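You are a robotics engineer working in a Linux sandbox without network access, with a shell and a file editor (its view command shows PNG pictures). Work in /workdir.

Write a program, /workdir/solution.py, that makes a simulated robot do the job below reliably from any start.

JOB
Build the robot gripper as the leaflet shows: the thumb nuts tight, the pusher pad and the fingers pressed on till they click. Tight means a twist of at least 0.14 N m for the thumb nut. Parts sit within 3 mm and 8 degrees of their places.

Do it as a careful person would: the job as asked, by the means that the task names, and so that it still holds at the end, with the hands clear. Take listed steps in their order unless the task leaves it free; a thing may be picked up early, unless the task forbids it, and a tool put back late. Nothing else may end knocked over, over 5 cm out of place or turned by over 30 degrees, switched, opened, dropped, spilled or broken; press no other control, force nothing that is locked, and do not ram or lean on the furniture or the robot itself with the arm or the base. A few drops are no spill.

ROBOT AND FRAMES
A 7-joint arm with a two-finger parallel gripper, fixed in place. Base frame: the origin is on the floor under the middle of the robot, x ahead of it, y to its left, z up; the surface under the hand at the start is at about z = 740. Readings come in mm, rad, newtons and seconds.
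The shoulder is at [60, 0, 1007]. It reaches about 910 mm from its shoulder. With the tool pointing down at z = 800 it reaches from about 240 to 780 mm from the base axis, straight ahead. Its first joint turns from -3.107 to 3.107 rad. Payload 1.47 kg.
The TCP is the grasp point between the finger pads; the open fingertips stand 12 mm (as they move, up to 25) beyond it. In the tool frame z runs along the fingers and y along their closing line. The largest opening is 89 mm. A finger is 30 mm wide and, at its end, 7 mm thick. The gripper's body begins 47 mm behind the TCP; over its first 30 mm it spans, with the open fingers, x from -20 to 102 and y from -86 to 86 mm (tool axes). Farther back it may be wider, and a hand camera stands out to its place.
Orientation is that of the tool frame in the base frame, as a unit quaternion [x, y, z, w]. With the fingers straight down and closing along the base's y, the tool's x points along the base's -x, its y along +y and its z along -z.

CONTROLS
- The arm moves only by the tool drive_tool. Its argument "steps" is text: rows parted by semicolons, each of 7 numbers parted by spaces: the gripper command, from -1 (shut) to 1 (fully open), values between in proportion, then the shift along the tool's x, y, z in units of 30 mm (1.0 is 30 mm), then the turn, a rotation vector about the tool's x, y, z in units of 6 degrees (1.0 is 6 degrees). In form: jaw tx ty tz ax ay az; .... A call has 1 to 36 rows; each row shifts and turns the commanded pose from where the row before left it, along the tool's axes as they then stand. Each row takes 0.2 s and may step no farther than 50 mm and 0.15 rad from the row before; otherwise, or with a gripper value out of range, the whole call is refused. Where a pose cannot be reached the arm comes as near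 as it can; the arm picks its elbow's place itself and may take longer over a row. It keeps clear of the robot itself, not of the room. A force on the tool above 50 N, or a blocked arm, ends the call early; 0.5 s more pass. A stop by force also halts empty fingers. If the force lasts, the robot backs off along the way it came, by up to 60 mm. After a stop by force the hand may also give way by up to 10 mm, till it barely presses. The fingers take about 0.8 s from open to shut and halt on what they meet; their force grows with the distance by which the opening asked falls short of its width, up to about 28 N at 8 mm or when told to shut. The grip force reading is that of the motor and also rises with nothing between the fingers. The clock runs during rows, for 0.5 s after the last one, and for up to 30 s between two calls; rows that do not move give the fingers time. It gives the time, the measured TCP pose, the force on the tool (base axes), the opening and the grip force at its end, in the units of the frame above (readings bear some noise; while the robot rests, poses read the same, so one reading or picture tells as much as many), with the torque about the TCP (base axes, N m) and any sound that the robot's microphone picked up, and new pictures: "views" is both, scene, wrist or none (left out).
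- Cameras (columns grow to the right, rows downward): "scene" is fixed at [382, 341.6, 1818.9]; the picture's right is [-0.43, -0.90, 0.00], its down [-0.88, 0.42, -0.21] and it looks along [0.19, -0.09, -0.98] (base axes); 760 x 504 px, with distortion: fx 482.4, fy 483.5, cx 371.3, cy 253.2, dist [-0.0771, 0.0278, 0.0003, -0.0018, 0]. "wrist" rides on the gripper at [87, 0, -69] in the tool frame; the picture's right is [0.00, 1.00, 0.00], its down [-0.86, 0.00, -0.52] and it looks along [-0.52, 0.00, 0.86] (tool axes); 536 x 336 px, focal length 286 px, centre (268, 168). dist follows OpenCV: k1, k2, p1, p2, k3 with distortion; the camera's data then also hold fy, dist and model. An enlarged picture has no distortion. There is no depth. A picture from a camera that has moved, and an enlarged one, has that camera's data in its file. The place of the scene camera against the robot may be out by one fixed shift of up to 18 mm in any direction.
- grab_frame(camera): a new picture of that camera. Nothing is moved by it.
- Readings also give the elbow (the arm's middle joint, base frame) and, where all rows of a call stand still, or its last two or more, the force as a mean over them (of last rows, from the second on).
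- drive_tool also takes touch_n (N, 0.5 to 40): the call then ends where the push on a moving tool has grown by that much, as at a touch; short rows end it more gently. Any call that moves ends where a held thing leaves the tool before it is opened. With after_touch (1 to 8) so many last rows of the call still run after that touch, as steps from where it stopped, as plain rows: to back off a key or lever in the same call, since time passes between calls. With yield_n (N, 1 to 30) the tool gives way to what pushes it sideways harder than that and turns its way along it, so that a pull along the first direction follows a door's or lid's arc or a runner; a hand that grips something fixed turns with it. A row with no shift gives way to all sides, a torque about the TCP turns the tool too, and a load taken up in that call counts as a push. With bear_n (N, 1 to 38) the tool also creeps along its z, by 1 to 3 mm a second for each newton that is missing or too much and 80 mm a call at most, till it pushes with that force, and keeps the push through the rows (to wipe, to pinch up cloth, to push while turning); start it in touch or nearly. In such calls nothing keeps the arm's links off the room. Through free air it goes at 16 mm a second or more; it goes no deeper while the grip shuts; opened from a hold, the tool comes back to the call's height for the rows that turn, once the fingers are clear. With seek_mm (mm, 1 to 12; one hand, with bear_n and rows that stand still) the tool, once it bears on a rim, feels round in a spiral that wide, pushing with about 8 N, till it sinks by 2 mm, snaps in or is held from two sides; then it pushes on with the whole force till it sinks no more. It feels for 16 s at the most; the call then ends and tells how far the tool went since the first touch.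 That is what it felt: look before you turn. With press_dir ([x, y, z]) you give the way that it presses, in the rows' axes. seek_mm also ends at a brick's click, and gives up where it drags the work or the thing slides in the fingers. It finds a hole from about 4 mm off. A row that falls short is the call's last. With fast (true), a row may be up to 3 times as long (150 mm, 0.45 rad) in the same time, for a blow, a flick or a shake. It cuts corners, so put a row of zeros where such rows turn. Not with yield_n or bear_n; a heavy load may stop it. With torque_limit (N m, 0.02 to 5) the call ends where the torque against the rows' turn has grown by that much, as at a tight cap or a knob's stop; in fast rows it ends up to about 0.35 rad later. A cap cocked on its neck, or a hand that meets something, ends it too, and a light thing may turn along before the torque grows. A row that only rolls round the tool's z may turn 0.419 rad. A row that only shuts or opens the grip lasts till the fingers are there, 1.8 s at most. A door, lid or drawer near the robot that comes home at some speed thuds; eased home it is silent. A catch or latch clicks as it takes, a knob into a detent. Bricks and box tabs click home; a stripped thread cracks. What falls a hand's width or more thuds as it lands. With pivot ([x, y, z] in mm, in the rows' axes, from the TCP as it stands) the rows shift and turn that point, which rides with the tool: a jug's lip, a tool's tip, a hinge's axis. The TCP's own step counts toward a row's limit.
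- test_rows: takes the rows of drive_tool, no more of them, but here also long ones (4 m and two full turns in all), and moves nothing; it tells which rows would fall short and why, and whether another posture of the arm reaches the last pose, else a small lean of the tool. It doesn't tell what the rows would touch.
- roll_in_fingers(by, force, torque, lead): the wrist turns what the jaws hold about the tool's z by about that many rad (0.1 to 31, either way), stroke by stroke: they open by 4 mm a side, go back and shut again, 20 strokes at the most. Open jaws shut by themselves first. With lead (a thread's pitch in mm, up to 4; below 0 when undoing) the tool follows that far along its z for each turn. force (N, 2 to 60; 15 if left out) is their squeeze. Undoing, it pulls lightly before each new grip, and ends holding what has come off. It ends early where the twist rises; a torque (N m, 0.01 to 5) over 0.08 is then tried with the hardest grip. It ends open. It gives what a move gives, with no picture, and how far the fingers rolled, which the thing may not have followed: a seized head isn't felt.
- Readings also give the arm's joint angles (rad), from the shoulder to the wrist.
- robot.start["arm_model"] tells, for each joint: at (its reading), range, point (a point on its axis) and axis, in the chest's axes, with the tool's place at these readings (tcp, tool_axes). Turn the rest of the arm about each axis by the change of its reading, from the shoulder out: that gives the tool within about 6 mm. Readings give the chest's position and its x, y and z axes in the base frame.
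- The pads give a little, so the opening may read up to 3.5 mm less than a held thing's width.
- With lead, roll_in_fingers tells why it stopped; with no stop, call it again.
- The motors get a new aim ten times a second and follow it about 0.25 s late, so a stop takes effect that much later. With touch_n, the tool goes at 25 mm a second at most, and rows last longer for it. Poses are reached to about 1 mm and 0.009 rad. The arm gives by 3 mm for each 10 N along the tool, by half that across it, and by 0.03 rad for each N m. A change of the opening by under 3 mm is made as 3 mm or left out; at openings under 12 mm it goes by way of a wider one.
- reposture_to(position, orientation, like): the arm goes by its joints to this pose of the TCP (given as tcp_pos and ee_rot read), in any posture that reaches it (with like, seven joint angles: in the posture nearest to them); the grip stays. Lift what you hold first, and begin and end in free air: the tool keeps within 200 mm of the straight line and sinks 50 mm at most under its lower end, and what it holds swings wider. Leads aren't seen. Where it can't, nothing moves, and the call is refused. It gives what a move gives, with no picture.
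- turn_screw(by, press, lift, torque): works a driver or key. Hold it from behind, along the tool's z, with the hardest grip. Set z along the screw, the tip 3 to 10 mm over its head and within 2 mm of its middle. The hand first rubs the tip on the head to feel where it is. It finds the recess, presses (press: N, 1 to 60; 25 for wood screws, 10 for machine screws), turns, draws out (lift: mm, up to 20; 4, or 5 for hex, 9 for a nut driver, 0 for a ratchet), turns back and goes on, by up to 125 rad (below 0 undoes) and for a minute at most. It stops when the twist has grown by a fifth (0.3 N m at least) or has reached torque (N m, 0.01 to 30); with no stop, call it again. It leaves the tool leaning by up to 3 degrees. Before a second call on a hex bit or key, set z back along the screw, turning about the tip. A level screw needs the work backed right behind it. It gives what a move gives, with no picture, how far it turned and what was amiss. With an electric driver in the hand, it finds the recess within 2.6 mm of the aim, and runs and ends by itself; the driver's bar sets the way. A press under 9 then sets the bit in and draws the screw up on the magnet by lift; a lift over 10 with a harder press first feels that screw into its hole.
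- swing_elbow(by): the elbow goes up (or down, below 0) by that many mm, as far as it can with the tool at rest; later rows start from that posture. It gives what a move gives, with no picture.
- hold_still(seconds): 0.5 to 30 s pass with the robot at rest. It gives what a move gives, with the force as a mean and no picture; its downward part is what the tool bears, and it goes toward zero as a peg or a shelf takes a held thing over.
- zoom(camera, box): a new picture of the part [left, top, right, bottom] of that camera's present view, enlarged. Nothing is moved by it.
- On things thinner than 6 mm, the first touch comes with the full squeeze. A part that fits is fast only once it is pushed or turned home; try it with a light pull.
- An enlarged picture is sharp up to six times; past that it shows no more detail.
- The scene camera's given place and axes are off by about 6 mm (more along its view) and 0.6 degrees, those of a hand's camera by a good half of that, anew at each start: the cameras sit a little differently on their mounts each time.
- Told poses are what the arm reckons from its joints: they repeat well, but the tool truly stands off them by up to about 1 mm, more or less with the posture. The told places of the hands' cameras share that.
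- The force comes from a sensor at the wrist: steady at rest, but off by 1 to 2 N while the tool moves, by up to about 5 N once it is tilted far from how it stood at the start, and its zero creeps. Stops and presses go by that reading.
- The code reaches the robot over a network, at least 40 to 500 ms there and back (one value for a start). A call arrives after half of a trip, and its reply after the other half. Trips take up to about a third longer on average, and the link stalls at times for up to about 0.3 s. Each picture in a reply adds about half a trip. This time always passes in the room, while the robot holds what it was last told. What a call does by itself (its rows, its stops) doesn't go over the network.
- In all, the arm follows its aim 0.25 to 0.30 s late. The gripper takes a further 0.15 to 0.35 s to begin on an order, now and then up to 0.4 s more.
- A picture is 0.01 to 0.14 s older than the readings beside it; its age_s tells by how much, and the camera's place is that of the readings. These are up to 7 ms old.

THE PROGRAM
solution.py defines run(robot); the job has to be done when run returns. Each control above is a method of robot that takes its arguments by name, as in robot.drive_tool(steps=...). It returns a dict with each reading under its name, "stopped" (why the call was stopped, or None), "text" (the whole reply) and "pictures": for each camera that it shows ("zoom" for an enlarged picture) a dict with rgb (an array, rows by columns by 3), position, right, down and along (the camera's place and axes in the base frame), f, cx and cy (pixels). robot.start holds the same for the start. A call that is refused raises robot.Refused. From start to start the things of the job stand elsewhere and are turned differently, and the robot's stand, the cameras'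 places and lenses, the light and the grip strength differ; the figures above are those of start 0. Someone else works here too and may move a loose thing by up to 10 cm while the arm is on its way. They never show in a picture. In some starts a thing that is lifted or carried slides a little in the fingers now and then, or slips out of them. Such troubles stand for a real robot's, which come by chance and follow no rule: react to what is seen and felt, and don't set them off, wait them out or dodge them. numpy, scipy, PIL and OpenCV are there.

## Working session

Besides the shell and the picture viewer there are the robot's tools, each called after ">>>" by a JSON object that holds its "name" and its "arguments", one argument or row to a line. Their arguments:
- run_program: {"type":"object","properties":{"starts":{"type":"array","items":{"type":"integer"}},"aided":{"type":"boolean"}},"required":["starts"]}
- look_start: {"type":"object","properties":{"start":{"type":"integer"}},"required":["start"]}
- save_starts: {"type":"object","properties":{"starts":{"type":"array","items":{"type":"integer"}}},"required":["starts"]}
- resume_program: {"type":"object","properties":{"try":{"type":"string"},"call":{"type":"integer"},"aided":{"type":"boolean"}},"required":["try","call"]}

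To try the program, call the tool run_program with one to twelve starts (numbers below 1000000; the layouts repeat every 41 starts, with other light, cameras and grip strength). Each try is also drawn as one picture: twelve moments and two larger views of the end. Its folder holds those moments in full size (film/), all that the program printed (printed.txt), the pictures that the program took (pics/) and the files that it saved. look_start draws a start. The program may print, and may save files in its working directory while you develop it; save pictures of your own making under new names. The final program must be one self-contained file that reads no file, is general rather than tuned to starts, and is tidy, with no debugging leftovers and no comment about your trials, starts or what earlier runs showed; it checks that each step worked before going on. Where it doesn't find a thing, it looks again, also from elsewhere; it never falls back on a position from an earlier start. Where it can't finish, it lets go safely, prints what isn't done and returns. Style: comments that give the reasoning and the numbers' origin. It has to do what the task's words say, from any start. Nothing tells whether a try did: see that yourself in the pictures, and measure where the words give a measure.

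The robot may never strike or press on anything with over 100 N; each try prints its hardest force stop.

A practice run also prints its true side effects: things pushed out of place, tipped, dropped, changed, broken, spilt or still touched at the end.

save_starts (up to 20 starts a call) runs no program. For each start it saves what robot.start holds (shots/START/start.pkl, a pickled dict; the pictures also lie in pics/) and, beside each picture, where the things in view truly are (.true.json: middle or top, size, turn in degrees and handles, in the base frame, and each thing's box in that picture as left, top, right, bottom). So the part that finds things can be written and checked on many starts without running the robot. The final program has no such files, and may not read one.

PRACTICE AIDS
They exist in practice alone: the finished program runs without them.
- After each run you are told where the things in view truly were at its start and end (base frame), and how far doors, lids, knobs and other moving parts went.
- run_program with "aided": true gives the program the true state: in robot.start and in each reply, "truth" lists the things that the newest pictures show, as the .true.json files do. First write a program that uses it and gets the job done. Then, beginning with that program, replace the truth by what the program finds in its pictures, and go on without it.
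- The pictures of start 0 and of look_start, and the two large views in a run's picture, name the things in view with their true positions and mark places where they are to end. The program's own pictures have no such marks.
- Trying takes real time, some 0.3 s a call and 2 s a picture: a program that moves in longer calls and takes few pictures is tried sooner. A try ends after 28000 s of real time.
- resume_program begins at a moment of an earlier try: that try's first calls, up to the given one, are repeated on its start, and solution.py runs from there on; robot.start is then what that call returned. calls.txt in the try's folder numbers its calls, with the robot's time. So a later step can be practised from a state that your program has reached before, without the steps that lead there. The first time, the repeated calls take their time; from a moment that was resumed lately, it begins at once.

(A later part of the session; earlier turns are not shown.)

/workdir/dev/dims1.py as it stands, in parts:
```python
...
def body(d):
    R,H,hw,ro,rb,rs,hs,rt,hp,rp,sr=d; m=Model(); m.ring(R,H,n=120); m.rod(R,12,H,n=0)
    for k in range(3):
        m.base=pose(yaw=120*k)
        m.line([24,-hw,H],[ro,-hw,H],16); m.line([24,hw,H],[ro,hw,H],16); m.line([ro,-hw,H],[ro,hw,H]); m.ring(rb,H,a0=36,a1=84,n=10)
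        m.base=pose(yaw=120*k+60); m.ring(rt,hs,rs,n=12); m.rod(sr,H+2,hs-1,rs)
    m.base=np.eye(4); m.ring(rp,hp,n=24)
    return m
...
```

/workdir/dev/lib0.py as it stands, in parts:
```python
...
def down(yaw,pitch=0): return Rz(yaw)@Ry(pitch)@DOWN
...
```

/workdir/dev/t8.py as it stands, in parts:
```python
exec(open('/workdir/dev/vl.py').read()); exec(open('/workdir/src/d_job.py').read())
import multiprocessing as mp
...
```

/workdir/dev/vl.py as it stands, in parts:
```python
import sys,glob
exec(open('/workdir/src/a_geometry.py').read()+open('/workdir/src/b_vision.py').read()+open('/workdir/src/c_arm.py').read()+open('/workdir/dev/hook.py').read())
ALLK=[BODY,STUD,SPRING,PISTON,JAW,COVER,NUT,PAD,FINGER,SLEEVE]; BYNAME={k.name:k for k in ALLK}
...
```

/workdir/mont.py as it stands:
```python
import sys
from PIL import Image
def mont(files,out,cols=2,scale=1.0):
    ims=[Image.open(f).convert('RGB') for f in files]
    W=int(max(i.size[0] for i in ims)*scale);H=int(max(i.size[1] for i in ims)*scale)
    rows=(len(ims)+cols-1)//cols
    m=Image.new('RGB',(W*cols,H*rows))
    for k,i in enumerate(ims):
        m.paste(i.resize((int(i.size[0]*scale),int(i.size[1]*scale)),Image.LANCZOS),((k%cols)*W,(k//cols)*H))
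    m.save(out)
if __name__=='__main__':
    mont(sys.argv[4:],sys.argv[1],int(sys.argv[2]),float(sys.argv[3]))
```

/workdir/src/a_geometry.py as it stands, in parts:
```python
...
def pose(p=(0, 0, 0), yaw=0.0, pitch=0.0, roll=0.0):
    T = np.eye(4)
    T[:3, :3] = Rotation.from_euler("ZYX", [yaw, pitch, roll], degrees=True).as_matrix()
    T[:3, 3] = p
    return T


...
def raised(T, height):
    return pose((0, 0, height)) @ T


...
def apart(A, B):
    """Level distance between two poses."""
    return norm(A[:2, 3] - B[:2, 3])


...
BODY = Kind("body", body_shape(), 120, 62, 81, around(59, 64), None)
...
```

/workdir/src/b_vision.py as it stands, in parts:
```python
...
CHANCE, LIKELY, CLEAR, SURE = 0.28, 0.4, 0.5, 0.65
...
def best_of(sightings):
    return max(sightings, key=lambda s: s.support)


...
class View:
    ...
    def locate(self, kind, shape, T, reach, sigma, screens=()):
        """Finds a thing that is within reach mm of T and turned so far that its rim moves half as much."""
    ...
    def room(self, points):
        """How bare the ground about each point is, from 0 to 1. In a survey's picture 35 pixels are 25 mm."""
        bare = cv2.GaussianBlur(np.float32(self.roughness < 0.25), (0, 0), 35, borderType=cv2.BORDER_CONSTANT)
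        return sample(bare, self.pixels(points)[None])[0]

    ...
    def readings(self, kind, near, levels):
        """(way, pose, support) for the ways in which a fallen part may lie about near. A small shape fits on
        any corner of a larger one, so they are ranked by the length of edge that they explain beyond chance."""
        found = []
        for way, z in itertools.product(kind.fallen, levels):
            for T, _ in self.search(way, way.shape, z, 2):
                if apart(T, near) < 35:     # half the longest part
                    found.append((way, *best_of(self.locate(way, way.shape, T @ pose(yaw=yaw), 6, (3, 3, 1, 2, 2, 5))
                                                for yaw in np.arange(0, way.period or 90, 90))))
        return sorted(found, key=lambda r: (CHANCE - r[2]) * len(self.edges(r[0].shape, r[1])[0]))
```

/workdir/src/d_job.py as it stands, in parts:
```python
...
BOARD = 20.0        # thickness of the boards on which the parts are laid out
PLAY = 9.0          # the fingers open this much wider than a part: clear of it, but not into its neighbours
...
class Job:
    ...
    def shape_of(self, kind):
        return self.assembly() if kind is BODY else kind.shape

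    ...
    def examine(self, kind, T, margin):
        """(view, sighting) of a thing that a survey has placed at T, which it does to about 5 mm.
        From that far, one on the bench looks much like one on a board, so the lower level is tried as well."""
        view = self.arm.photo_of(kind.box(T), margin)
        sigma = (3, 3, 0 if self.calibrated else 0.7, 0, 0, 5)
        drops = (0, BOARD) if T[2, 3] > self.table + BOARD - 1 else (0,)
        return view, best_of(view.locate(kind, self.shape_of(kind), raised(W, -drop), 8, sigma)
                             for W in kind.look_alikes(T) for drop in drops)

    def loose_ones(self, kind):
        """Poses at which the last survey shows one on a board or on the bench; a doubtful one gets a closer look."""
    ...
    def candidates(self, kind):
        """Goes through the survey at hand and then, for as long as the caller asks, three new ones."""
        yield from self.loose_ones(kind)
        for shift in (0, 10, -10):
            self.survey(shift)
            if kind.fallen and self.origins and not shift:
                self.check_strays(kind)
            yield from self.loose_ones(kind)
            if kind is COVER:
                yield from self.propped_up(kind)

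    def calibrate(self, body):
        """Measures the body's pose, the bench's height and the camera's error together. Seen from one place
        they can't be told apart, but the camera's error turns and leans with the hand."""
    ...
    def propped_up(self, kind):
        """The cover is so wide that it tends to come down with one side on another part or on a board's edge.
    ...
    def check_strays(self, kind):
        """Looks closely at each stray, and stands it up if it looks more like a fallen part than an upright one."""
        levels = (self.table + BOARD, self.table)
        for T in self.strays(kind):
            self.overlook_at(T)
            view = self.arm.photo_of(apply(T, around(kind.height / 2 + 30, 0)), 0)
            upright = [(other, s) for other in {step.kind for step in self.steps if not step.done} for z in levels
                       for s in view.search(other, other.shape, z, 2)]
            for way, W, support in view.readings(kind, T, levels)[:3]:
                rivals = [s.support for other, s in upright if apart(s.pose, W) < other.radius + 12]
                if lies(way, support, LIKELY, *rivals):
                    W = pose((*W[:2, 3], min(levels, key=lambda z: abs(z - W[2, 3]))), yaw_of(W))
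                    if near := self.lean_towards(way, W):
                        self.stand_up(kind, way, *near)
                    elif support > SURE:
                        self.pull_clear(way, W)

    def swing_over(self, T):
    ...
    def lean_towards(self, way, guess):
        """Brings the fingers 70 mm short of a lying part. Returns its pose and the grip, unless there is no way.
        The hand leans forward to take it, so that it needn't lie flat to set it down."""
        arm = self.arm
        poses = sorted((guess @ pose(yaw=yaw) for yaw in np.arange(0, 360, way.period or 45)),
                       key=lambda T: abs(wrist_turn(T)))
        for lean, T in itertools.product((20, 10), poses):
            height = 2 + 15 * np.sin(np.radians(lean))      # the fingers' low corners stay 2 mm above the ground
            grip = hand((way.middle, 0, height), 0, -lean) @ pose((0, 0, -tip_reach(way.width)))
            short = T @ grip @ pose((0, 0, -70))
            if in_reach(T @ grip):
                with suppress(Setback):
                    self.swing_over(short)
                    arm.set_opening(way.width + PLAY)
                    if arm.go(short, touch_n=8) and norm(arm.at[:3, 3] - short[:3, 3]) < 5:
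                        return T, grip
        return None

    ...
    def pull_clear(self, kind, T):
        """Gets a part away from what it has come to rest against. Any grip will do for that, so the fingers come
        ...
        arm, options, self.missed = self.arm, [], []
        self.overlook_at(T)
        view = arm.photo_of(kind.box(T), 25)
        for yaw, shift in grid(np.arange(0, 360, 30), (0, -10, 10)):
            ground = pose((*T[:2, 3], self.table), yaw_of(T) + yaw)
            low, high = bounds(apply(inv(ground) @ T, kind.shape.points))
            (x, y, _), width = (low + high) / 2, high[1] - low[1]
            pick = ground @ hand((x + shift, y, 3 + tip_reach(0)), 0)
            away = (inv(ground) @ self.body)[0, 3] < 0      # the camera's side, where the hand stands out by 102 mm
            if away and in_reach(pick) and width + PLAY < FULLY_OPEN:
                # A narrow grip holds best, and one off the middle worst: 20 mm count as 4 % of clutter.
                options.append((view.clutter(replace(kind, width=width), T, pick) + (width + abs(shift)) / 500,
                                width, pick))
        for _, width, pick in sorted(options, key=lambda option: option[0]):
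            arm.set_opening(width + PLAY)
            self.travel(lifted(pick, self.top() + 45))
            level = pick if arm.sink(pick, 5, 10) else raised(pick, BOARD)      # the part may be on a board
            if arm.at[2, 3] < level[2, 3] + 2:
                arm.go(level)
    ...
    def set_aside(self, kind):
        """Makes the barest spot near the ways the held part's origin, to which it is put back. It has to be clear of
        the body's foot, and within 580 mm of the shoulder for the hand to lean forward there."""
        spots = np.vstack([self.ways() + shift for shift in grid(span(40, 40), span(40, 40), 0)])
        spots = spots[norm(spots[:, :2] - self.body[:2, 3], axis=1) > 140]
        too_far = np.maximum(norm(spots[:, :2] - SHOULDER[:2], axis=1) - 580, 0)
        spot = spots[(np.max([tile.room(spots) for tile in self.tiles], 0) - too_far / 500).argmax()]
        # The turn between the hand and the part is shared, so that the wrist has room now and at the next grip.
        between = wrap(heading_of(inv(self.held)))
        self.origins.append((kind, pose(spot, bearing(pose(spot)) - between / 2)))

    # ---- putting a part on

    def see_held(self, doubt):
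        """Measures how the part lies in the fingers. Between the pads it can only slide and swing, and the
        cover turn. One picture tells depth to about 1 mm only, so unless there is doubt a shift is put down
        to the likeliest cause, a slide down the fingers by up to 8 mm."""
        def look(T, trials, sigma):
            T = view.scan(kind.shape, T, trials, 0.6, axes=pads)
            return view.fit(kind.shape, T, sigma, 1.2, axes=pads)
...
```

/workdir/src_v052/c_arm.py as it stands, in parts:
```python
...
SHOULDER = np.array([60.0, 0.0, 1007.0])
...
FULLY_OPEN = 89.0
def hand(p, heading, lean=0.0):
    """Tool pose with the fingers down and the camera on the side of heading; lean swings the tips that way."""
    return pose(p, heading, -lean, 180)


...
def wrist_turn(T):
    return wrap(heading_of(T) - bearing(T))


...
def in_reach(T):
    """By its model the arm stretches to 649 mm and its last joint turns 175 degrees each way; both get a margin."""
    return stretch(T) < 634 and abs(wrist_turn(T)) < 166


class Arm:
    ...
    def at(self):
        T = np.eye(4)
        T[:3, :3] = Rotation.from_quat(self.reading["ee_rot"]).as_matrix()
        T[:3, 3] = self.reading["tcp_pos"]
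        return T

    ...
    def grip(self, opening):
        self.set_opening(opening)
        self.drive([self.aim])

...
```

```bash
cd /workdir; python3 mont.py pics/m.png 3 0.8 runs/054_start85/v032.jpg runs/054_start89/v01{8,9}.jpg runs/054_start101/v0{09,10,13}.jpg runs/054_start92/v056.jpg runs/054_start85/v029.jpg runs/054_start85/film/$(ls runs/054_start85/film | tail -1); ls runs/054_start85/film; sed -n '/#178 /,/#181 /p' runs/054_start85/trace.txt | cut -c1-150;  sed -n '/DROP thumb/,/GOT thumb/p' runs/054_start92/trace.txt | grep -v -E "drive [0-9]+  |repos" | cut -c1-150 | head -70
```

```text
00_0s.png
01_22s.png
02_48s.png
03_77s.png
04_99s.png
05_130s.png
06_175s.png
07_222s.png
08_275s.png
09_356s.png
10_450s.png
11_530s.png
  #178 drive 11 {'touch_n': 5} t=356 p=[548.4 208.5 813. ] F=[-0.2  0.2 -0.1] w=24.8 M=-0.01 G=0.0  
  #179 drive 1  t=357 p=[548.5 208.5 813.1] F=[-0.1  0.  -0.1] w=15.6 M=-0.03 G=26.9  
  #180 drive 5  t=359 p=[547.9 208.2 843.1] F=[-0.4 -0.3 -2.9] w=15.6 M=-0.02 G=26.6  
  #181 drive 16  t=360 p=[543.6 199.  919.1] F=[-0.4  0.2  0.1] w=0.0 M=-0.03 G=21.4 stopped in row 4: the held thing left the tool 
DROP thumb nut f=0.10
!!! Setback: the thumb nut slipped out of the fingers.
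stray thumb nut [ 674. -287.] U=0.00 1@21 0.64 | 0@21 0.46
  v007 fallen thumb nut sup=0.64 at=[ 670.04 -321.21  760.9 ] yaw=-0.0 d=[-0.  0.  0. -0.  0.  0.] px/mm=4.4
  #65 drive 5 {'touch_n': 8} t=132 p=[ 653.3 -303.   857.5] F=[ 1.1 -0.1 -0.3] w=28.8 M=-0.02 G=0.1  
STAND thumb nut 1 [ 670.04 -321.21  760.82] 135
  v008 fallen thumb nut sup=0.50 at=[ 669.54 -320.43  760.82] yaw=135.0 d=[ 0.9  -0.19  0.    0.    0.    0.  ] px/mm=4.3
  v009 fallen thumb nut sup=0.15 at=[ 675.53 -326.92  740.82] yaw=135.0 d=[-7.92  0.15  0.    0.    0.    0.  ] px/mm=4.0
  v010 thumb nut sup=0.49 at=[ 667.17 -317.77  760.82] yaw=135.0 d=[ 4.46 -0.39  0.    0.    0.    0.  ] px/mm=4.3
  #67 drive 9 {'touch_n': 5} t=137 p=[ 669.2 -319.5  791.2] F=[ 1.1 -0.4 -0.2] w=28.8 M=-0.01 G=0.1  
!!! Setback: the fingers didn't get the fallen thumb nut.
stray thumb nut [ 670. -320.] U=0.00 0@21 0.42
  v011 fallen thumb nut sup=0.42 at=[ 705.62 -316.27  760.84] yaw=-32.1 d=[-0.  0.  0.  0. -0. -0.] px/mm=4.4
stray thumb nut [ 674. -287.] U=0.00 
stray thumb nut [ 629. -274.] U=0.65 1@1 0.80 | 1@21 0.66 | 0@1 0.53
  v012 fallen thumb nut sup=0.80 at=[ 629.73 -271.12  740.98] yaw=0.0 d=[ 0.  0.  0. -0. -0. -0.] px/mm=4.1
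  #102 drive 6 {'touch_n': 8} t=204 p=[ 612.8 -253.4  836.9] F=[ 0.7  0.1 -0.5] w=28.8 M=-0.01 G=0.1  
STAND thumb nut 1 [ 629.73 -271.12  740.82] 135
  v013 fallen thumb nut sup=0.23 at=[ 625.15 -266.98  740.82] yaw=135.0 d=[ 6.16  0.31  0.    0.    0.   -0.  ] px/mm=4.2
  v014 thumb nut sup=0.21 at=[ 623.95 -264.28  740.82] yaw=135.0 d=[ 8.92 -0.74  0.    0.    0.   -0.  ] px/mm=4.2
  #106 drive 5 {'touch_n': 8} t=214 p=[ 612.8 -252.9  857.9] F=[ 0.9  0.3 -0.2] w=28.8 M=-0.03 G=0.0  
STAND thumb nut 1 [ 630.01 -271.08  760.82] 135
  v015 fallen thumb nut sup=0.53 at=[ 629.1  -270.23  760.82] yaw=135.0 d=[1.24 0.04 0.   0.   0.   0.  ] px/mm=4.2
  v016 fallen thumb nut sup=0.19 at=[ 623.63 -265.56  740.82] yaw=135.0 d=[8.42 0.61 0.   0.   0.   0.  ] px/mm=4.0
  v017 thumb nut sup=0.48 at=[ 626.88 -267.77  760.82] yaw=135.0 d=[ 4.56 -0.12  0.    0.    0.    0.  ] px/mm=4.2
  #108 drive 9 {'touch_n': 5} t=219 p=[ 628.3 -268.6  792. ] F=[ 0.3 -0.2 -0.1] w=28.8 M=0.0 G=0.0  
ASIDE [ 628.87 -115.54  760.82] -11 0.9832003
!!! Setback: a fallen thumb nut had to be stood up.
  #118 drive 27 {'touch_n': 5} t=238 p=[ 632.  -115.9  771.9] F=[-0.8  0.1  1.1] w=20.0 M=0.0 G=27.9 stopped in row 21: TOUCH 
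stray thumb nut [ 629. -116.] U=0.68 1@1 0.70 | 1@21 0.46 | 0@21 0.43
  v018 fallen thumb nut sup=0.70 at=[ 629.53 -115.83  740.67] yaw=-0.0 d=[ 0.  0.  0. -0.  0.  0.] px/mm=4.2
  #149 drive 6 {'touch_n': 8} t=298 p=[612.7 -97.8 837.1] F=[ 0.9  0.3 -0.3] w=28.8 M=-0.03 G=0.0  
STAND thumb nut 1 [ 629.53 -115.83  740.82] 135
  v019 fallen thumb nut sup=0.54 at=[ 629.38 -115.48  740.82] yaw=135.0 d=[ 0.36 -0.14  0.    0.    0.    0.  ] px/mm=4.2
  v020 thumb nut sup=0.46 at=[ 626.79 -112.91  740.82] yaw=135.0 d=[ 4.01 -0.12  0.    0.    0.    0.  ] px/mm=4.2
  #151 drive 9 {'touch_n': 5} t=302 p=[ 629.5 -113.1  775.3] F=[0.7 0.1 0.4] w=28.8 M=-0.01 G=0.0 stopped in row 8: TOUCH 
!!! Setback: the fingers didn't get the fallen thumb nut.
stray thumb nut [ 629. -115.] U=0.76 1@1 0.66 | 1@21 0.43 | 0@1 0.41
  v021 fallen thumb nut sup=0.66 at=[ 629.27 -115.77  740.79] yaw=0.0 d=[ 0.  0. -0.  0. -0. -0.] px/mm=4.2
stray thumb nut [ 629. -270.] U=0.00 0@21 0.49 | 0@1 0.36
  v022 fallen thumb nut sup=0.49 at=[ 606.9  -243.55  760.82] yaw=-153.2 d=[ 0.  0.  0. -0. -0.  0.] px/mm=4.3
stray thumb nut [ 670. -320.] U=0.00 
stray thumb nut [ 674. -287.] U=0.00 
  v023 thumb nut sup=0.34 at=[ 639.47 -117.57  760.82] yaw=-0.0 d=[ 3.3  -5.87  0.    0.    0.    0.  ] px/mm=4.5
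  v024 thumb nut sup=0.53 at=[ 631.43 -116.05  740.82] yaw=-0.0 d=[-4.74 -4.35  0.    0.    0.    0.  ] px/mm=4.2
  plan wrist=0 lean=0 clutter=0.00
PULL thumb nut [ 631.43 -116.05  740.82] -11
  #191 drive 11 {'touch_n': 5} t=382 p=[ 631.  -117.3  769.5] F=[0.2 0.2 0.6] w=28.1 M=0.01 G=0.1  
ASIDE [664.13 -67.38 760.82] 39 0.9634286
!!! Setback: the thumb nut is too close to something.
  #196 drive 25 {'touch_n': 5} t=396 p=[664.1 -67.4 769.5] F=[-0.5  0.6  0.9] w=20.0 M=0.02 G=28.4 stopped in row 19: TOUCH 
stray thumb nut [664. -67.] U=0.70 1@1 0.70 | 1@21 0.47 | 0@1 0.44
  v025 fallen thumb nut sup=0.70 at=[662.9  -66.4  741.02] yaw=-0.0 d=[-0.  0.  0.  0.  0.  0.] px/mm=4.2
  #227 drive 6 {'touch_n': 8} t=455 p=[645.6 -48.1 837.1] F=[ 0.6  0.4 -0.2] w=28.1 M=-0.02 G=0.2  
STAND thumb nut 1 [662.9  -66.4  740.82] 135
  v026 fallen thumb nut sup=0.57 at=[662.58 -66.02 740.82] yaw=135.0 d=[ 0.5  -0.04  0.    0.    0.   -0.  ] px/mm=4.2
  v027 thumb nut sup=0.52 at=[660.3  -63.33 740.82] yaw=135.0 d=[ 4.01 -0.32  0.    0.    0.   -0.  ] px/mm=4.2
  #229 drive 9 {'touch_n': 5} t=460 p=[662.7 -64.3 774.5] F=[ 0.8 -0.2  0.9] w=28.1 M=0.02 G=0.0 stopped in row 9: TOUCH 
!!! Setback: the fingers didn't get the fallen thumb nut.
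stray thumb nut [663. -66.] U=0.71 1@1 0.70 | 1@21 0.45 | 0@1 0.42
  v028 fallen thumb nut sup=0.70 at=[663.31 -66.28 740.67] yaw=0.0 d=[ 0. -0.  0.  0.  0. -0.] px/mm=4.2
stray thumb nut [ 631. -116.] U=0.00 
stray thumb nut [ 629. -270.] U=0.00 0@21 0.60 | 0@1 0.36 | 0@21 0.36
  v029 fallen thumb nut sup=0.60 at=[ 600.07 -244.01  760.82] yaw=67.4 d=[-0.  0.  0. -0.  0. -0.] px/mm=4.3
stray thumb nut [ 670. -320.] U=0.00 
stray thumb nut [ 674. -287.] U=0.00 
  v030 thumb nut sup=0.32 at=[673.12 -68.57 760.82] yaw=-0.0 d=[ 4.7  -3.25  0.    0.    0.    0.  ] px/mm=4.5
  v031 thumb nut sup=0.55 at=[664.66 -66.66 740.82] yaw=-0.0 d=[-3.76 -1.35  0.    0.    0.    0.  ] px/mm=4.1
  plan wrist=0 lean=0 clutter=0.00
PULL thumb nut [664.66 -66.66 740.82] -6
```

View /workdir/pics/m.png

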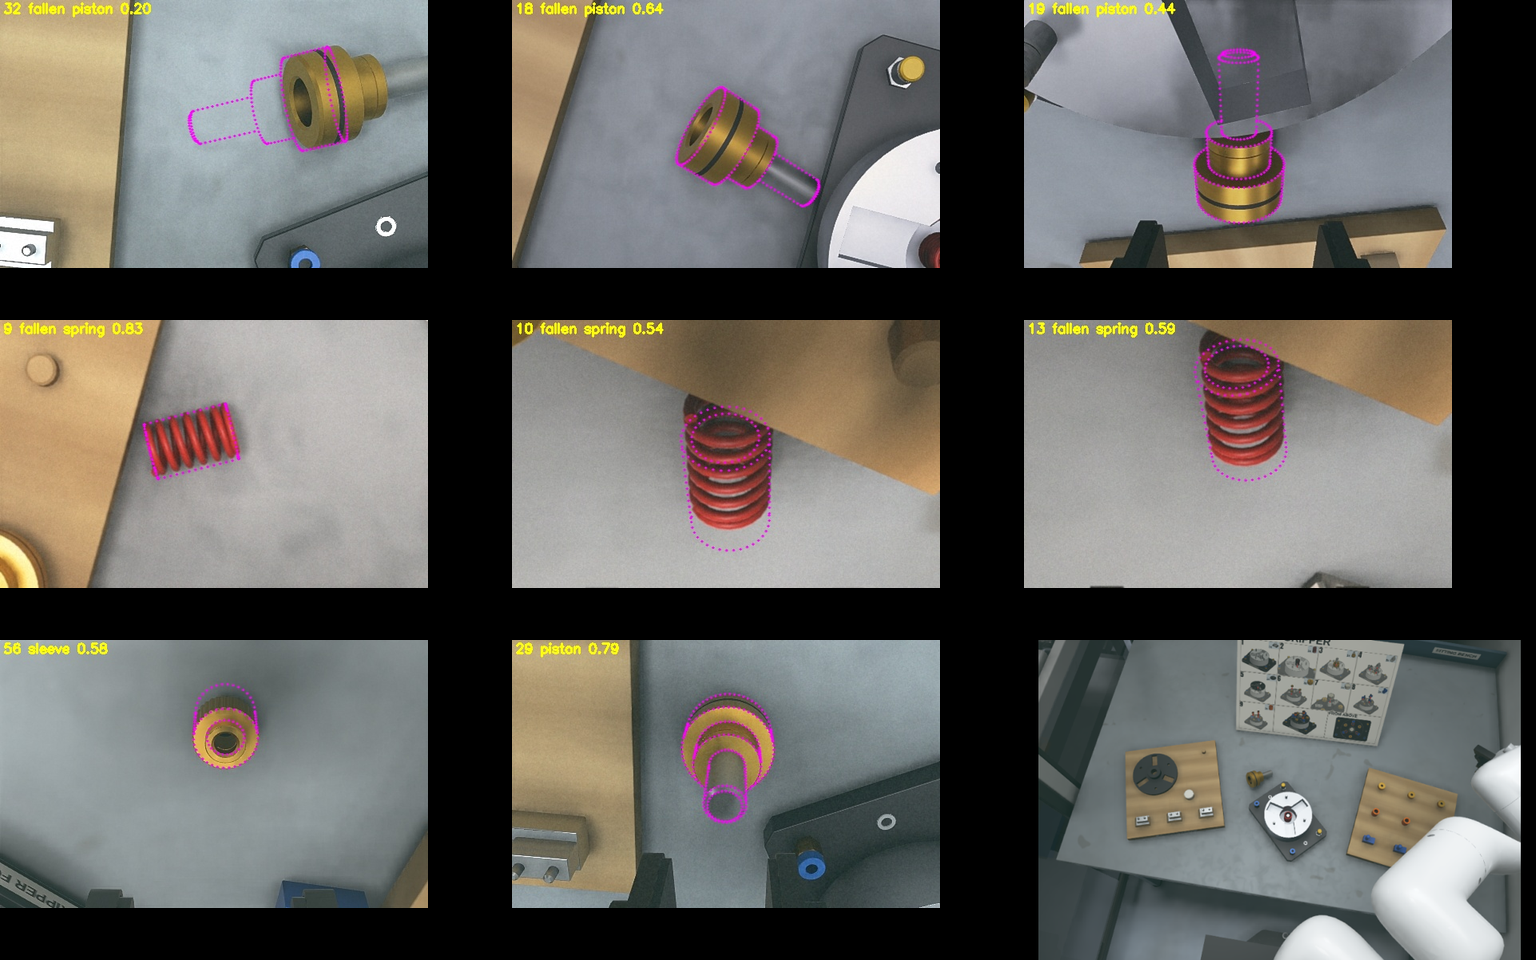

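```bash
cd /workdir; sed -n '/#108 /,/#118 /p' runs/054_start92/trace.txt | cut -c1-150; grep -c "^ASIDE" runs/054_*/trace.txt | tr '\n' ' '; echo; for s in 87 99 103 106 108; do sed -n '/^PULL/,/^!!!/p' runs/054_start$s/trace.txt | grep -E "PULL|touch_n|ASIDE|drive 1 " | cut -c1-135; done; sed -n '/#450 /,/#490 /p' runs/054_start99/trace.txt | grep -v -E "drive [0-9]+  t=[0-9]+ p=.*106[345]" | cut -c1-150 | tail -12
```

```text
  #108 drive 9 {'touch_n': 5} t=219 p=[ 628.3 -268.6  792. ] F=[ 0.3 -0.2 -0.1] w=28.8 M=0.0 G=0.0  
  #109 drive 1  t=221 p=[ 628.3 -268.5  791.8] F=[ 0.3 -0.2 -0.1] w=20.0 M=0.01 G=27.7  
  #110 drive 4  t=222 p=[ 628.5 -270.1  821.8] F=[ 0.8 -0.1 -0.3] w=20.0 M=-0.03 G=27.9  
  #111 drive 8  t=225 p=[ 582.9 -223.9 1000. ] F=[ 1.2 -0.2  0.2] w=20.0 M=-0.02 G=27.8  
ASIDE [ 628.87 -115.54  760.82] -11 0.9832003
!!! Setback: a fallen thumb nut had to be stood up.
  #117 drive 26  t=233 p=[ 631.2 -115.9  806.7] F=[-0.7  0.   0.8] w=20.0 M=0.0 G=27.9  
  #118 drive 27 {'touch_n': 5} t=238 p=[ 632.  -115.9  771.9] F=[-0.8  0.1  1.1] w=20.0 M=0.0 G=27.9 stopped in row 21: TOUCH 
runs/054_start101/trace.txt:0 runs/054_start103/trace.txt:1 runs/054_start106/trace.txt:1 runs/054_start108/trace.txt:1 runs/054_start110/trace.txt:0 runs/054_start83/trace.txt:0 runs/054_start85/trace.txt:0 runs/054_start87/trace.txt:1 runs/054_start89/trace.txt:0 runs/054_start92/trace.txt:8 runs/054_start96/trace.txt:0 runs/054_start99/trace.txt:2 
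PULL fallen sleeve [ 643.65 -215.11  741.03] -158
  #568 drive 11 {'touch_n': 5} t=1060 p=[ 643.8 -216.3  784.3] F=[-0.8  0.3  0.8] w=34.4 M=0.02 G=0.1 stopped in row 10: TOUCH 
  #570 drive 1  t=1063 p=[ 643.7 -214.6  788.4] F=[-0.4 -0.2  0.2] w=0.0 M=0.01 G=20.2  
  #572 drive 11 {'touch_n': 5} t=1069 p=[ 633.4 -213.4  784.4] F=[-0.7  0.3  0.7] w=34.0 M=0.01 G=0.0 stopped in row 10: TOUCH 
  #574 drive 1  t=1072 p=[ 634.  -214.   788.4] F=[-0.4 -0.1  0. ] w=0.0 M=0.03 G=22.4  
  #576 drive 11 {'touch_n': 5} t=1078 p=[ 653.6 -217.1  784.2] F=[-0.6 -0.1  0.6] w=34.0 M=0.02 G=0.1 stopped in row 10: TOUCH 
  #578 drive 1  t=1081 p=[ 653.3 -215.6  788.2] F=[-0.1 -0.1  0. ] w=0.0 M=0.02 G=22.6  
  #580 drive 11 {'touch_n': 5} t=1088 p=[ 643.6 -215.4  784.5] F=[-0.9  0.3  1.5] w=26.8 M=0.02 G=0.1 stopped in row 10: TOUCH 
  #582 drive 1  t=1091 p=[ 643.7 -215.3  788.7] F=[-0.5 -0.1 -0.1] w=0.0 M=0.02 G=22.7  
  #584 drive 11 {'touch_n': 5} t=1099 p=[ 651.9 -221.7  784.1] F=[-0.5 -0.1  0.8] w=35.2 M=0.02 G=0.4 stopped in row 10: TOUCH 
  #586 drive 1  t=1102 p=[ 651.2 -221.1  789. ] F=[-0.3  0.  -0.2] w=0.0 M=0.03 G=22.8  
  #588 drive 11 {'touch_n': 5} t=1110 p=[ 652.5 -211.1  784.3] F=[-0.5  0.5  0.7] w=26.8 M=0.01 G=0.1 stopped in row 10: TOUCH 
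  #590 drive 1  t=1112 p=[ 652.8 -211.4  789.1] F=[-0.5 -0.1 -0.2] w=0.0 M=0.02 G=22.8  
  #592 drive 11 {'touch_n': 5} t=1122 p=[ 650.2 -207.2  784.2] F=[-0.3  0.1  0.7] w=34.0 M=0.02 G=0.1 stopped in row 10: TOUCH 
  #594 drive 1  t=1125 p=[ 649.3 -207.1  788.4] F=[-0.4 -0.2 -0.2] w=0.0 M=0.02 G=22.6  
  #596 drive 11 {'touch_n': 5} t=1134 p=[ 643.5 -215.   784.3] F=[-0.5  0.2  0.8] w=34.8 M=0.03 G=0.1 stopped in row 10: TOUCH 
  #598 drive 1  t=1137 p=[ 643.2 -215.2  788.6] F=[-0.1 -0.1 -0.1] w=0.0 M=0.02 G=23.3  
  #600 drive 11 {'touch_n': 5} t=1145 p=[ 646.4 -204.6  770.4] F=[1.2 0.6 2.6] w=34.8 M=0.0 G=0.0  
  #602 drive 1  t=1148 p=[ 645.2 -205.6  768.7] F=[-0.1 -0.2  0.1] w=25.6 M=0.03 G=28.1  
ASIDE [ 536.66 -279.93  761.03] -60 0.9715826
PULL fallen finger [467.59 -68.68 740.81] 82
  #175 drive 11 {'touch_n': 5} t=348 p=[469.7 -59.4 768.8] F=[0.2 0.  0.9] w=38.8 M=0.0 G=0.1  
  #177 drive 1  t=351 p=[469.8 -59.3 769. ] F=[0.1 0.  1. ] w=30.0 M=0.0 G=27.7  
ASIDE [600.39 -76.87 760.81] 82 0.9859126
PULL thumb nut [655.93 263.72 740.81] 24
  #774 drive 11 {'touch_n': 5} t=1557 p=[656.2 263.2 785. ] F=[0.1 0.2 2.3] w=28.8 M=0.0 G=0.1 stopped in row 10: TOUCH 
  #776 drive 1  t=1560 p=[655.8 263.5 788.4] F=[0.  0.4 2. ] w=0.0 M=0.0 G=23.0  
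  #778 drive 11 {'touch_n': 5} t=1566 p=[664.6 267.9 784.8] F=[-0.2  0.1  2.8] w=28.0 M=0.01 G=0.1 stopped in row 10: TOUCH 
  #780 drive 1  t=1569 p=[665.3 268.  788.5] F=[-0.2  0.5  2. ] w=0.0 M=0.0 G=22.6  
  #782 drive 11 {'touch_n': 5} t=1579 p=[659.9 254.2 767.4] F=[-0.1  0.3  2.3] w=28.0 M=0.0 G=0.1  
  #784 drive 1  t=1581 p=[659.9 254.2 767.6] F=[-0.1  0.5  2.4] w=18.4 M=0.0 G=27.5  
ASIDE [634.21 -68.29 760.81] -52 0.9950584
PULL fallen finger [ 573.46 -143.4   761.09] -98
  #179 drive 11 {'touch_n': 5} t=340 p=[ 577.  -140.9  783.8] F=[-0.9 -0.2  0.6] w=43.2 M=0.01 G=0.2 stopped in row 10: TOUCH 
  #181 drive 1  t=343 p=[ 578.8 -140.6  789.1] F=[-0.4 -0.3 -0.1] w=34.0 M=0.0 G=28.3  
ASIDE [481.32  34.83 761.09] -10 0.98740125
PULL fallen finger [ 445.28 -151.42  741.09] 134
  #706 drive 11 {'touch_n': 5} t=1441 p=[ 446.  -151.9  770.9] F=[ 0.7 -0.5  4.2] w=39.3 M=0.01 G=0.2  
  #708 drive 1  t=1444 p=[ 445.  -151.6  770.3] F=[0.1 0.3 4.2] w=30.0 M=0.01 G=24.6  
ASIDE [ 505.71 -290.84  761.09] 57 0.95732206
PULL sleeve [419.51 -55.83 741.06] -159
  #786 drive 11 {'touch_n': 5} t=1554 p=[419.2 -55.5 768.8] F=[-0.5  0.3  0.5] w=26.7 M=0.01 G=0.1  
  #788 drive 1  t=1557 p=[419.3 -55.5 768.9] F=[-0.4  0.3  0.5] w=17.6 M=0.01 G=28.1  
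ASIDE [ 421.62 -263.47  761.06] -51 0.98346907
  v055 fallen finger sup=0.12 at=[ 546.73 -132.14  760.79] yaw=64.0 d=[ 0. -0.  0. -0.  0.  0.] px/mm=3.4
  #485 drive 20  t=998 p=[ 408.7 -210.5  858.9] F=[-0.4  0.3  1.7] w=24.8 M=0.0 G=0.0  
  v056 finger sup=0.85 at=[ 409.14 -211.05  760.81] yaw=-115.7 d=[0.14 0.32 0.   0.   0.   2.17] px/mm=4.3
  v057 finger sup=0.23 at=[ 412.72 -203.15  740.81] yaw=-110.6 d=[-8.51 -0.21  0.    0.    0.    7.29] px/mm=3.9
  v058 finger sup=0.52 at=[ 409.13 -210.95  760.81] yaw=64.5 d=[-0.06 -0.27  0.    0.    0.    2.39] px/mm=4.3
  v059 finger sup=0.26 at=[ 413.81 -203.95  740.81] yaw=63.7 d=[ 8.31 -1.13  0.    0.    0.    1.56] px/mm=3.9
  plan wrist=-85 lean=0 clutter=0.00
  #487 drive 10 {'touch_n': 5} t=1002 p=[ 408.7 -211.4  789.4] F=[-0.5  0.2  1.7] w=24.8 M=0.0 G=0.0  
  #488 drive 1  t=1004 p=[ 408.8 -211.4  789.6] F=[-0.6  0.1  2.1] w=16.0 M=0.0 G=28.0  
  #489 drive 4  t=1005 p=[ 409.1 -211.4  818.8] F=[-0.5  0.2  1.5] w=16.0 M=-0.01 G=27.9  
DROP finger f=0.59
  #490 drive 10  t=1009 p=[495.   -8.2 910.9] F=[-0.7  0.4  1.7] w=44.8 M=-0.01 G=0.0  ['heard: thud']
```

```bash
cd /workdir; python3 - <<'E'
p='src/b_vision.py'; s=open(p).read()
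s=s.replace("if apart(T, near) < 35:     # half the longest part","if apart(T, near) < kind.height / 2 + 25:       # near may be at either end of it")
open(p,'w').write(s)
p='src/d_job.py'; s=open(p).read()
def rep(a,b):
    global s
    assert s.count(a)==1,(s.count(a),a); s=s.replace(a,b)
rep('''        return view, best_of(view.locate(kind, self.shape_of(kind), raised(W, -drop), 8, sigma)
''','''        screens = [] if kind is BODY else [(BODY.shape, self.body)]
        return view, best_of(view.locate(kind, self.shape_of(kind), raised(W, -drop), 8, sigma, screens)
''')
rep('''        """Goes through the survey at hand and then, for as long as the caller asks, three new ones."""
        yield from self.loose_ones(kind)
''','''        """Goes through the survey at hand and then, for as long as the caller asks, three new ones.
        If none will do, what is left is a fallen part that the hand couldn't get near or get a good look at."""
        yield from self.loose_ones(kind)
        hemmed_in = []
''')
rep("                self.check_strays(kind)\n","                hemmed_in = self.check_strays(kind)\n")
rep('''                yield from self.propped_up(kind)
''','''                yield from self.propped_up(kind)
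        if hemmed_in:
            self.pull_clear(*max(hemmed_in, key=lambda reading: reading[2])[:2])
''')
rep('''        """Looks closely at each stray, and stands it up if it looks more like a fallen part than an upright one."""
        levels = (self.table + BOARD, self.table)
''','''        """Looks closely at each stray, and stands it up if it looks more like a fallen part than an upright one.
        Returns the clear readings for which that didn't come about."""
        levels, left = (self.table + BOARD, self.table), []
''')
rep('''                    elif support > SURE:
                        self.pull_clear(way, W)
''','''                    if support > CLEAR:
                        left.append((way, W, support))
        return left

    def faces_body(self, T):
        """Whether the assembly is on the camera's side of T; there the hand stands out by 102 mm, and low down."""
        return (inv(T) @ self.body)[0, 3] > 0
''')
rep('''                       key=lambda T: abs(wrist_turn(T)))
        for lean''','''                       key=lambda T: (self.faces_body(T), abs(wrist_turn(T @ hand((0, 0, 0), 0)))))
        for lean''')
rep('''            away = (inv(ground) @ self.body)[0, 3] < 0      # the camera's side, where the hand stands out by 102 mm
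            if away and in_reach(pick) and width + PLAY < FULLY_OPEN:
''','''            if in_reach(pick) and not self.faces_body(pick) and width + PLAY < FULLY_OPEN:
''')
a=s.index("        # The turn between the hand and the part is shared"); b=s.index("    # ---- putting a part on")
s=s[:a]+'''        # It is turned so that the wrist has room, now and at the next grip.
        T = min((pose(spot, yaw) for yaw in range(0, 360, 15)), key=lambda T: (
            self.faces_body(T), max(abs(wrist_turn(T @ grip)) for grip in (inv(self.held), hand((0, 0, 0), 0)))))
        self.origins.append((kind, T))

'''+s[b:]
open(p,'w').write(s)
E
cat src/[a-z]_*.py | awk 'length>120'; sed -n '/def check_strays/,/---- putting a part on/p' src/d_job.py
```

```text
    def check_strays(self, kind):
        """Looks closely at each stray, and stands it up if it looks more like a fallen part than an upright one.
        Returns the clear readings for which that didn't come about."""
        levels, left = (self.table + BOARD, self.table), []
        for T in self.strays(kind):
            self.overlook_at(T)
            view = self.arm.photo_of(apply(T, around(kind.height / 2 + 30, 0)), 0)
            upright = [(other, s) for other in {step.kind for step in self.steps if not step.done} for z in levels
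                       for s in view.search(other, other.shape, z, 2)]
            for way, W, support in view.readings(kind, T, levels)[:3]:
                rivals = [s.support for other, s in upright if apart(s.pose, W) < other.radius + 12]
                if lies(way, support, LIKELY, *rivals):
                    W = pose((*W[:2, 3], min(levels, key=lambda z: abs(z - W[2, 3]))), yaw_of(W))
                    if near := self.lean_towards(way, W):
                        self.stand_up(kind, way, *near)
                    if support > CLEAR:
                        left.append((way, W, support))
        return left

    def faces_body(self, T):
        """Whether the assembly is on the camera's side of T; there the hand stands out by 102 mm, and low down."""
        return (inv(T) @ self.body)[0, 3] > 0

    def swing_over(self, T):
        """High above T, in a posture that leaves the joints room for an unusual turn or lean."""
        self.arm.rise(HIGH)
        self.arm.unwind(raised(T, HIGH - 40 - T[2, 3]))

    def lean_towards(self, way, guess):
        """Brings the fingers 70 mm short of a lying part. Returns its pose and the grip, unless there is no way.
        The hand leans forward to take it, so that it needn't lie flat to set it down."""
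        arm = self.arm
        poses = sorted((guess @ pose(yaw=yaw) for yaw in np.arange(0, 360, way.period or 45)),
                       key=lambda T: (self.faces_body(T), abs(wrist_turn(T @ hand((0, 0, 0), 0)))))
        for lean, T in itertools.product((20, 10), poses):
            height = 2 + 15 * np.sin(np.radians(lean))      # the fingers' low corners stay 2 mm above the ground
            grip = hand((way.middle, 0, height), 0, -lean) @ pose((0, 0, -tip_reach(way.width)))
            short = T @ grip @ pose((0, 0, -70))
            if in_reach(T @ grip):
                with suppress(Setback):
                    self.swing_over(short)
                    arm.set_opening(way.width + PLAY)
                    if arm.go(short, touch_n=8) and norm(arm.at[:3, 3] - short[:3, 3]) < 5:
                        return T, grip
        return None

    def stand_up(self, kind, way, guess, grip):
        """If a close look bears out that the part lies that way, takes it and tips it up."""
        view, (T, support) = self.examine(way, guess, 12 if way.period else 24)
        upright = view.locate(kind, kind.shape, raised(guess, T[2, 3] - guess[2, 3]), 8, (3, 3, 0, 0, 0, 5))
        # Were it on another level than is thought, it would seem shifted from this slant.
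        if lies(way, support, CLEAR, upright.support) and apart(T, guess) < 4:
            self.pick_up(way, T @ grip, inv(grip))
            self.tip_up(way, T, grip)
            if self.arm.load:
                self.set_aside(way)
            raise Setback(f"a {way.name} had to be stood up")

    def tip_up(self, kind, T, grip):
        """Sets the held part down at T, tipped up by 75 degrees; from there it settles on its underside."""
        def outwards(P):
            return abs(bearing(P) - bearing(self.body))

        arm, tipped = self.arm, pose(pitch=-75)
        lowest = apply(tipped, [*kind.shape.points, apply(grip, (-15, 0, tip_reach(kind.width)))])[:, 2].min()
        puts = [pose(T[:3, 3] - (0, 0, lowest), bearing(T) + yaw) @ tipped @ grip for yaw in span(100, 20)]
        # Laid so flat, the wrist trails far behind the part. The room isn't known, so it has to stay on the
        # body's side, over ground that the arm has already crossed.
        puts = [P for P in puts if in_reach(P) and outwards(P @ pose((0, 0, -WRIST_BACK))) < outwards(T) + 10]
        for put in sorted(puts, key=lambda put: abs(stretch(put) - 480)):       # the elbow half bent, if it can be
            if arm.load:
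                with suppress(Setback):
                    self.swing_over(put)
                    arm.sink(raised(put, 100), 10, 10)
                    arm.sink(raised(put, -3), 4, 3)
                    if arm.at[2, 3] < put[2, 3] + 4:    # else the hand has met something this way round
                        self.let_go()

    def pull_clear(self, kind, T):
        """Gets a part away from what it has come to rest against. Any grip will do for that, so the fingers come
        straight down at each of six headings, those with least under them first, till they find room beside it."""
        arm, options, self.missed = self.arm, [], []
        self.overlook_at(T)
        view = arm.photo_of(kind.box(T), 25)
        for yaw, shift in grid(np.arange(0, 360, 30), (0, -10, 10)):
            ground = pose((*T[:2, 3], self.table), yaw_of(T) + yaw)
            low, high = bounds(apply(inv(ground) @ T, kind.shape.points))
            (x, y, _), width = (low + high) / 2, high[1] - low[1]
            pick = ground @ hand((x + shift, y, 3 + tip_reach(0)), 0)
            if in_reach(pick) and not self.faces_body(pick) and width + PLAY < FULLY_OPEN:
                # A narrow grip holds best, and one off the middle worst: 20 mm count as 4 % of clutter.
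                options.append((view.clutter(replace(kind, width=width), T, pick) + (width + abs(shift)) / 500,
                                width, pick))
        for _, width, pick in sorted(options, key=lambda option: option[0]):
            arm.set_opening(width + PLAY)
            self.travel(lifted(pick, self.top() + 45))
            level = pick if arm.sink(pick, 5, 10) else raised(pick, BOARD)      # the part may be on a board
            if arm.at[2, 3] < level[2, 3] + 2:
                arm.go(level)
                arm.grip(0)
                if arm.opening > 8:         # the thinnest place on any part, a finger's post, is 10 mm thick
                    arm.load = replace(kind, width=arm.opening + 1)
                    self.held = inv(level) @ pose((*T[:2, 3], self.table), yaw_of(T))
                    arm.go(raised(level, 30), step=15)
                    self.set_aside(kind)
                    break
        raise Setback(f"the {kind.name} is too close to something")

    def set_aside(self, kind):
        """Makes the barest spot near the ways the held part's origin, to which it is put back. It has to be clear of
        the body's foot, and within 580 mm of the shoulder for the hand to lean forward there."""
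        spots = np.vstack([self.ways() + shift for shift in grid(span(40, 40), span(40, 40), 0)])
        spots = spots[norm(spots[:, :2] - self.body[:2, 3], axis=1) > 140]
        too_far = np.maximum(norm(spots[:, :2] - SHOULDER[:2], axis=1) - 580, 0)
        spot = spots[(np.max([tile.room(spots) for tile in self.tiles], 0) - too_far / 500).argmax()]
        # It is turned so that the wrist has room, now and at the next grip.
        T = min((pose(spot, yaw) for yaw in range(0, 360, 15)), key=lambda T: (
            self.faces_body(T), max(abs(wrist_turn(T @ grip)) for grip in (inv(self.held), hand((0, 0, 0), 0)))))
        self.origins.append((kind, T))

    # ---- putting a part on
```

```bash
cd /workdir; python3 - <<'E'
p='src/d_job.py'; s=open(p).read()
a=s.index("        spots = spots[norm(spots[:, :2] - self.body"); b=s.index("        # It is turned so that the wrist has room")
s=s[:a]+'''        too_near = norm(spots[:, :2] - self.body[:2, 3], axis=1) < 140
        too_far = np.maximum(norm(spots[:, :2] - SHOULDER[:2], axis=1) - 580, 0) / 500
        spot = spots[(np.max([tile.room(spots) for tile in self.tiles], 0) - too_near - too_far).argmax()]
'''+s[b:]
open(p,'w').write(s)
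E
for f in runs/0[1-4]*/trace.txt runs/050*/trace.txt; do grep -q DROP $f && continue; grep -B3 "slipped out" $f | grep -B1 -A0 -E "left the tool|w=0\.[0-9]" | tr '\n' '|' | sed -E 's/F=\[[^]]*\]//g; s/M=[-0-9.]+ G=[0-9.]+//g; s/ +/ /g; s/: the held thing left the tool//g' | sed "s/--/\n/g" | sed "s#^#${f:5:12} #" | grep '#' | cut -c1-210; done | head -40
```

```text
017_start10/  #84 drive 5 t=170 p=[506.2 411.8 834. ] w=13.9 | #85 drive 25 t=171 p=[507.3 393.8 905.7] w=0.0 stopped in row 4 |
017_start10/ | #545 drive 5 t=1037 p=[ 560.2 -317.1 826.4] w=18.0 | #546 drive 16 t=1040 p=[ 574.6 -108.1 916.9] w=0.0 stopped in row 10 ['heard: thud']|
017_start10/ | #596 drive 5 t=1116 p=[ 515.2 -388.7 826.1] w=17.7 | #597 drive 19 t=1118 p=[ 518. -276.8 915.8] w=0.0 stopped in row 7 ['heard: thud']|
017_start5/t  #101 drive 1 t=201 p=[511.3 303.1 804.6] w=14.0 | #102 drive 4 t=202 p=[511.3 303.3 833.6] w=0.0 stopped in row 4 |
017_start5/t | #133 drive 1 t=270 p=[514.5 303. 804.1] w=14.0 | #134 drive 4 t=271 p=[513.3 303.3 833.5] w=0.0 stopped in row 4 |
017_start8/t  #532 drive 4 t=891 p=[550.8 377.2 835.2] w=14.1 | #533 drive 21 t=894 p=[555.5 232.3 908.6] w=0.0 stopped in row 11 ['heard: thud']|
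017_start8/t | #614 drive 4 t=1046 p=[ 662.8 -198.4 821.5] w=19.9 | #615 drive 15 t=1048 p=[ 638.8 -134. 894. ] w=0.0 stopped in row 6 ['heard: thud']|
019_start11/  #84 drive 5 t=205 p=[431.5 297.6 834.1] w=14.1 | #85 drive 16 t=206 p=[434.2 284.9 906.4] w=0.0 stopped in row 4 |
019_start16/  #67 drive 1 t=139 p=[558.4 184.6 804.1] w=14.0 | #68 drive 5 t=141 p=[558.3 185. 834.6] w=0.0 stopped in row 5 |
019_start16/ | #99 drive 1 t=206 p=[558.5 186.9 804.4] w=14.0 | #100 drive 4 t=207 p=[557.9 187.5 834.1] w=0.0 stopped in row 4 |
019_start16/ | #163 drive 1 t=329 p=[529. 351.6 804.4] w=14.0 | #164 drive 4 t=330 p=[528.1 351.6 833.8] w=0.0 stopped in row 4 |
019_start16/ | #195 drive 1 t=394 p=[529.4 351.9 804.1] w=14.0 | #196 drive 5 t=396 p=[529.6 351.2 834.3] w=0.0 stopped in row 5 |
019_start16/ | #250 drive 4 t=498 p=[667.4 341.7 824.6] w=36.1 | #251 drive 19 t=500 p=[651.9 299.7 898.7] w=0.0 stopped in row 5 |
019_start8/t  #209 drive 4 t=397 p=[ 482.3 -181.8 820.8] w=16.0 | #210 drive 22 t=399 p=[ 506.4 -133.2 900.8] w=0.0 stopped in row 6 ['heard: thud']|
020_start4/t  #59 drive 1 t=134 p=[470.4 389.4 803.8] w=14.0 | #60 drive 5 t=136 p=[469.7 388.3 834.7] w=0.0 stopped in row 5 |
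023_start11/  #269 drive 4 t=1036 p=[ 381.2 -202.4 801.6] w=16.0 | #270 drive 20 t=1038 p=[ 392.7 -208.6 881.3] w=0.0 stopped in row 5 |
027_start13/  #194 drive 1 t=562 p=[ 511.2 -145.9 792.9] w=18.0 | #195 drive 4 t=563 p=[ 509.9 -146.3 820.7] w=0.0 stopped in row 4 |
029_start18/  #118 drive 1 t=269 p=[411.2 337.3 802.8] w=14.0 | #119 drive 5 t=271 p=[411.1 336.9 833.1] w=0.0 stopped in row 5 |
029_start18/ | #359 drive 1 t=1249 p=[ 415.7 -203.3 789.2] w=16.1 | #360 drive 4 t=1251 p=[ 419. -203.6 822.7] w=0.0 |
029_start45/  #36 drive 5 t=72 p=[671.4 233.2 840.6] w=20.1 | #37 drive 12 t=74 p=[644.5 184.4 896.4] w=0.0 stopped in row 4 |
029_start8/t  #209 drive 4 t=687 p=[ 695.8 -277.8 821.1] w=19.9 | #210 drive 18 t=690 p=[635.8 -53.9 895.2] w=0.0 stopped in row 10 ['heard: thud']|
032_start10/  #345 drive 5 t=1082 p=[ 515. -388.9 826.7] w=17.7 | #346 drive 21 t=1084 p=[ 519.2 -323.3 915.4] w=0.0 stopped in row 6 ['heard: thud']|
032_start18/  #51 drive 1 t=110 p=[535.5 175.3 831.9] w=15.7 | #52 drive 5 t=112 p=[535.5 175. 862.2] w=0.0 stopped in row 5 |
032_start18/ | #360 drive 5 t=1218 p=[ 411. -372.2 818. ] w=16.1 | #361 drive 17 t=1221 p=[ 426.4 -163.6 908.3] w=0.0 stopped in row 10 ['heard: thud']|
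032_start41/  #208 drive 5 t=532 p=[ 708.4 -224.1 819. ] w=18.5 | #209 drive 16 t=534 p=[ 705.4 -213. 891.7] w=0.0 stopped in row 4 |
032_start47/  #143 drive 5 t=300 p=[ 629.9 -224.7 820.4] w=19.2 | #144 drive 13 t=302 p=[ 613. -120.6 892.5] w=0.0 stopped in row 7 ['heard: thud']|
050_start21/  #400 drive 4 t=998 p=[ 506.3 -170.7 820.5] w=16.0 | #401 drive 31 t=1000 p=[523.1 -71.9 910.7] w=0.0 stopped in row 10 ['heard: thud']|
050_start21/ | #462 drive 1 t=1125 p=[ 520.6 -255.2 790.6] w=16.0 | #463 drive 4 t=1127 p=[ 521.7 -255.4 822. ] w=0.0 stopped in row 4 |
050_start22/  #392 drive 4 t=1012 p=[ 427.4 -411.3 818.2] w=16.0 | #393 drive 36 t=1013 p=[ 427.5 -406.2 908.8] w=0.0 stopped in row 4 |
050_start24/  #82 drive 1 t=178 p=[646. 148. 832.2] w=15.8 | #83 drive 5 t=179 p=[645.4 147.8 862.3] w=0.0 stopped in row 5 |
050_start24/ | #272 drive 5 t=698 p=[ 619.8 -404.4 818.8] w=18.7 | #273 drive 16 t=700 p=[ 614.3 -384.6 891.8] w=0.0 stopped in row 4 |
```

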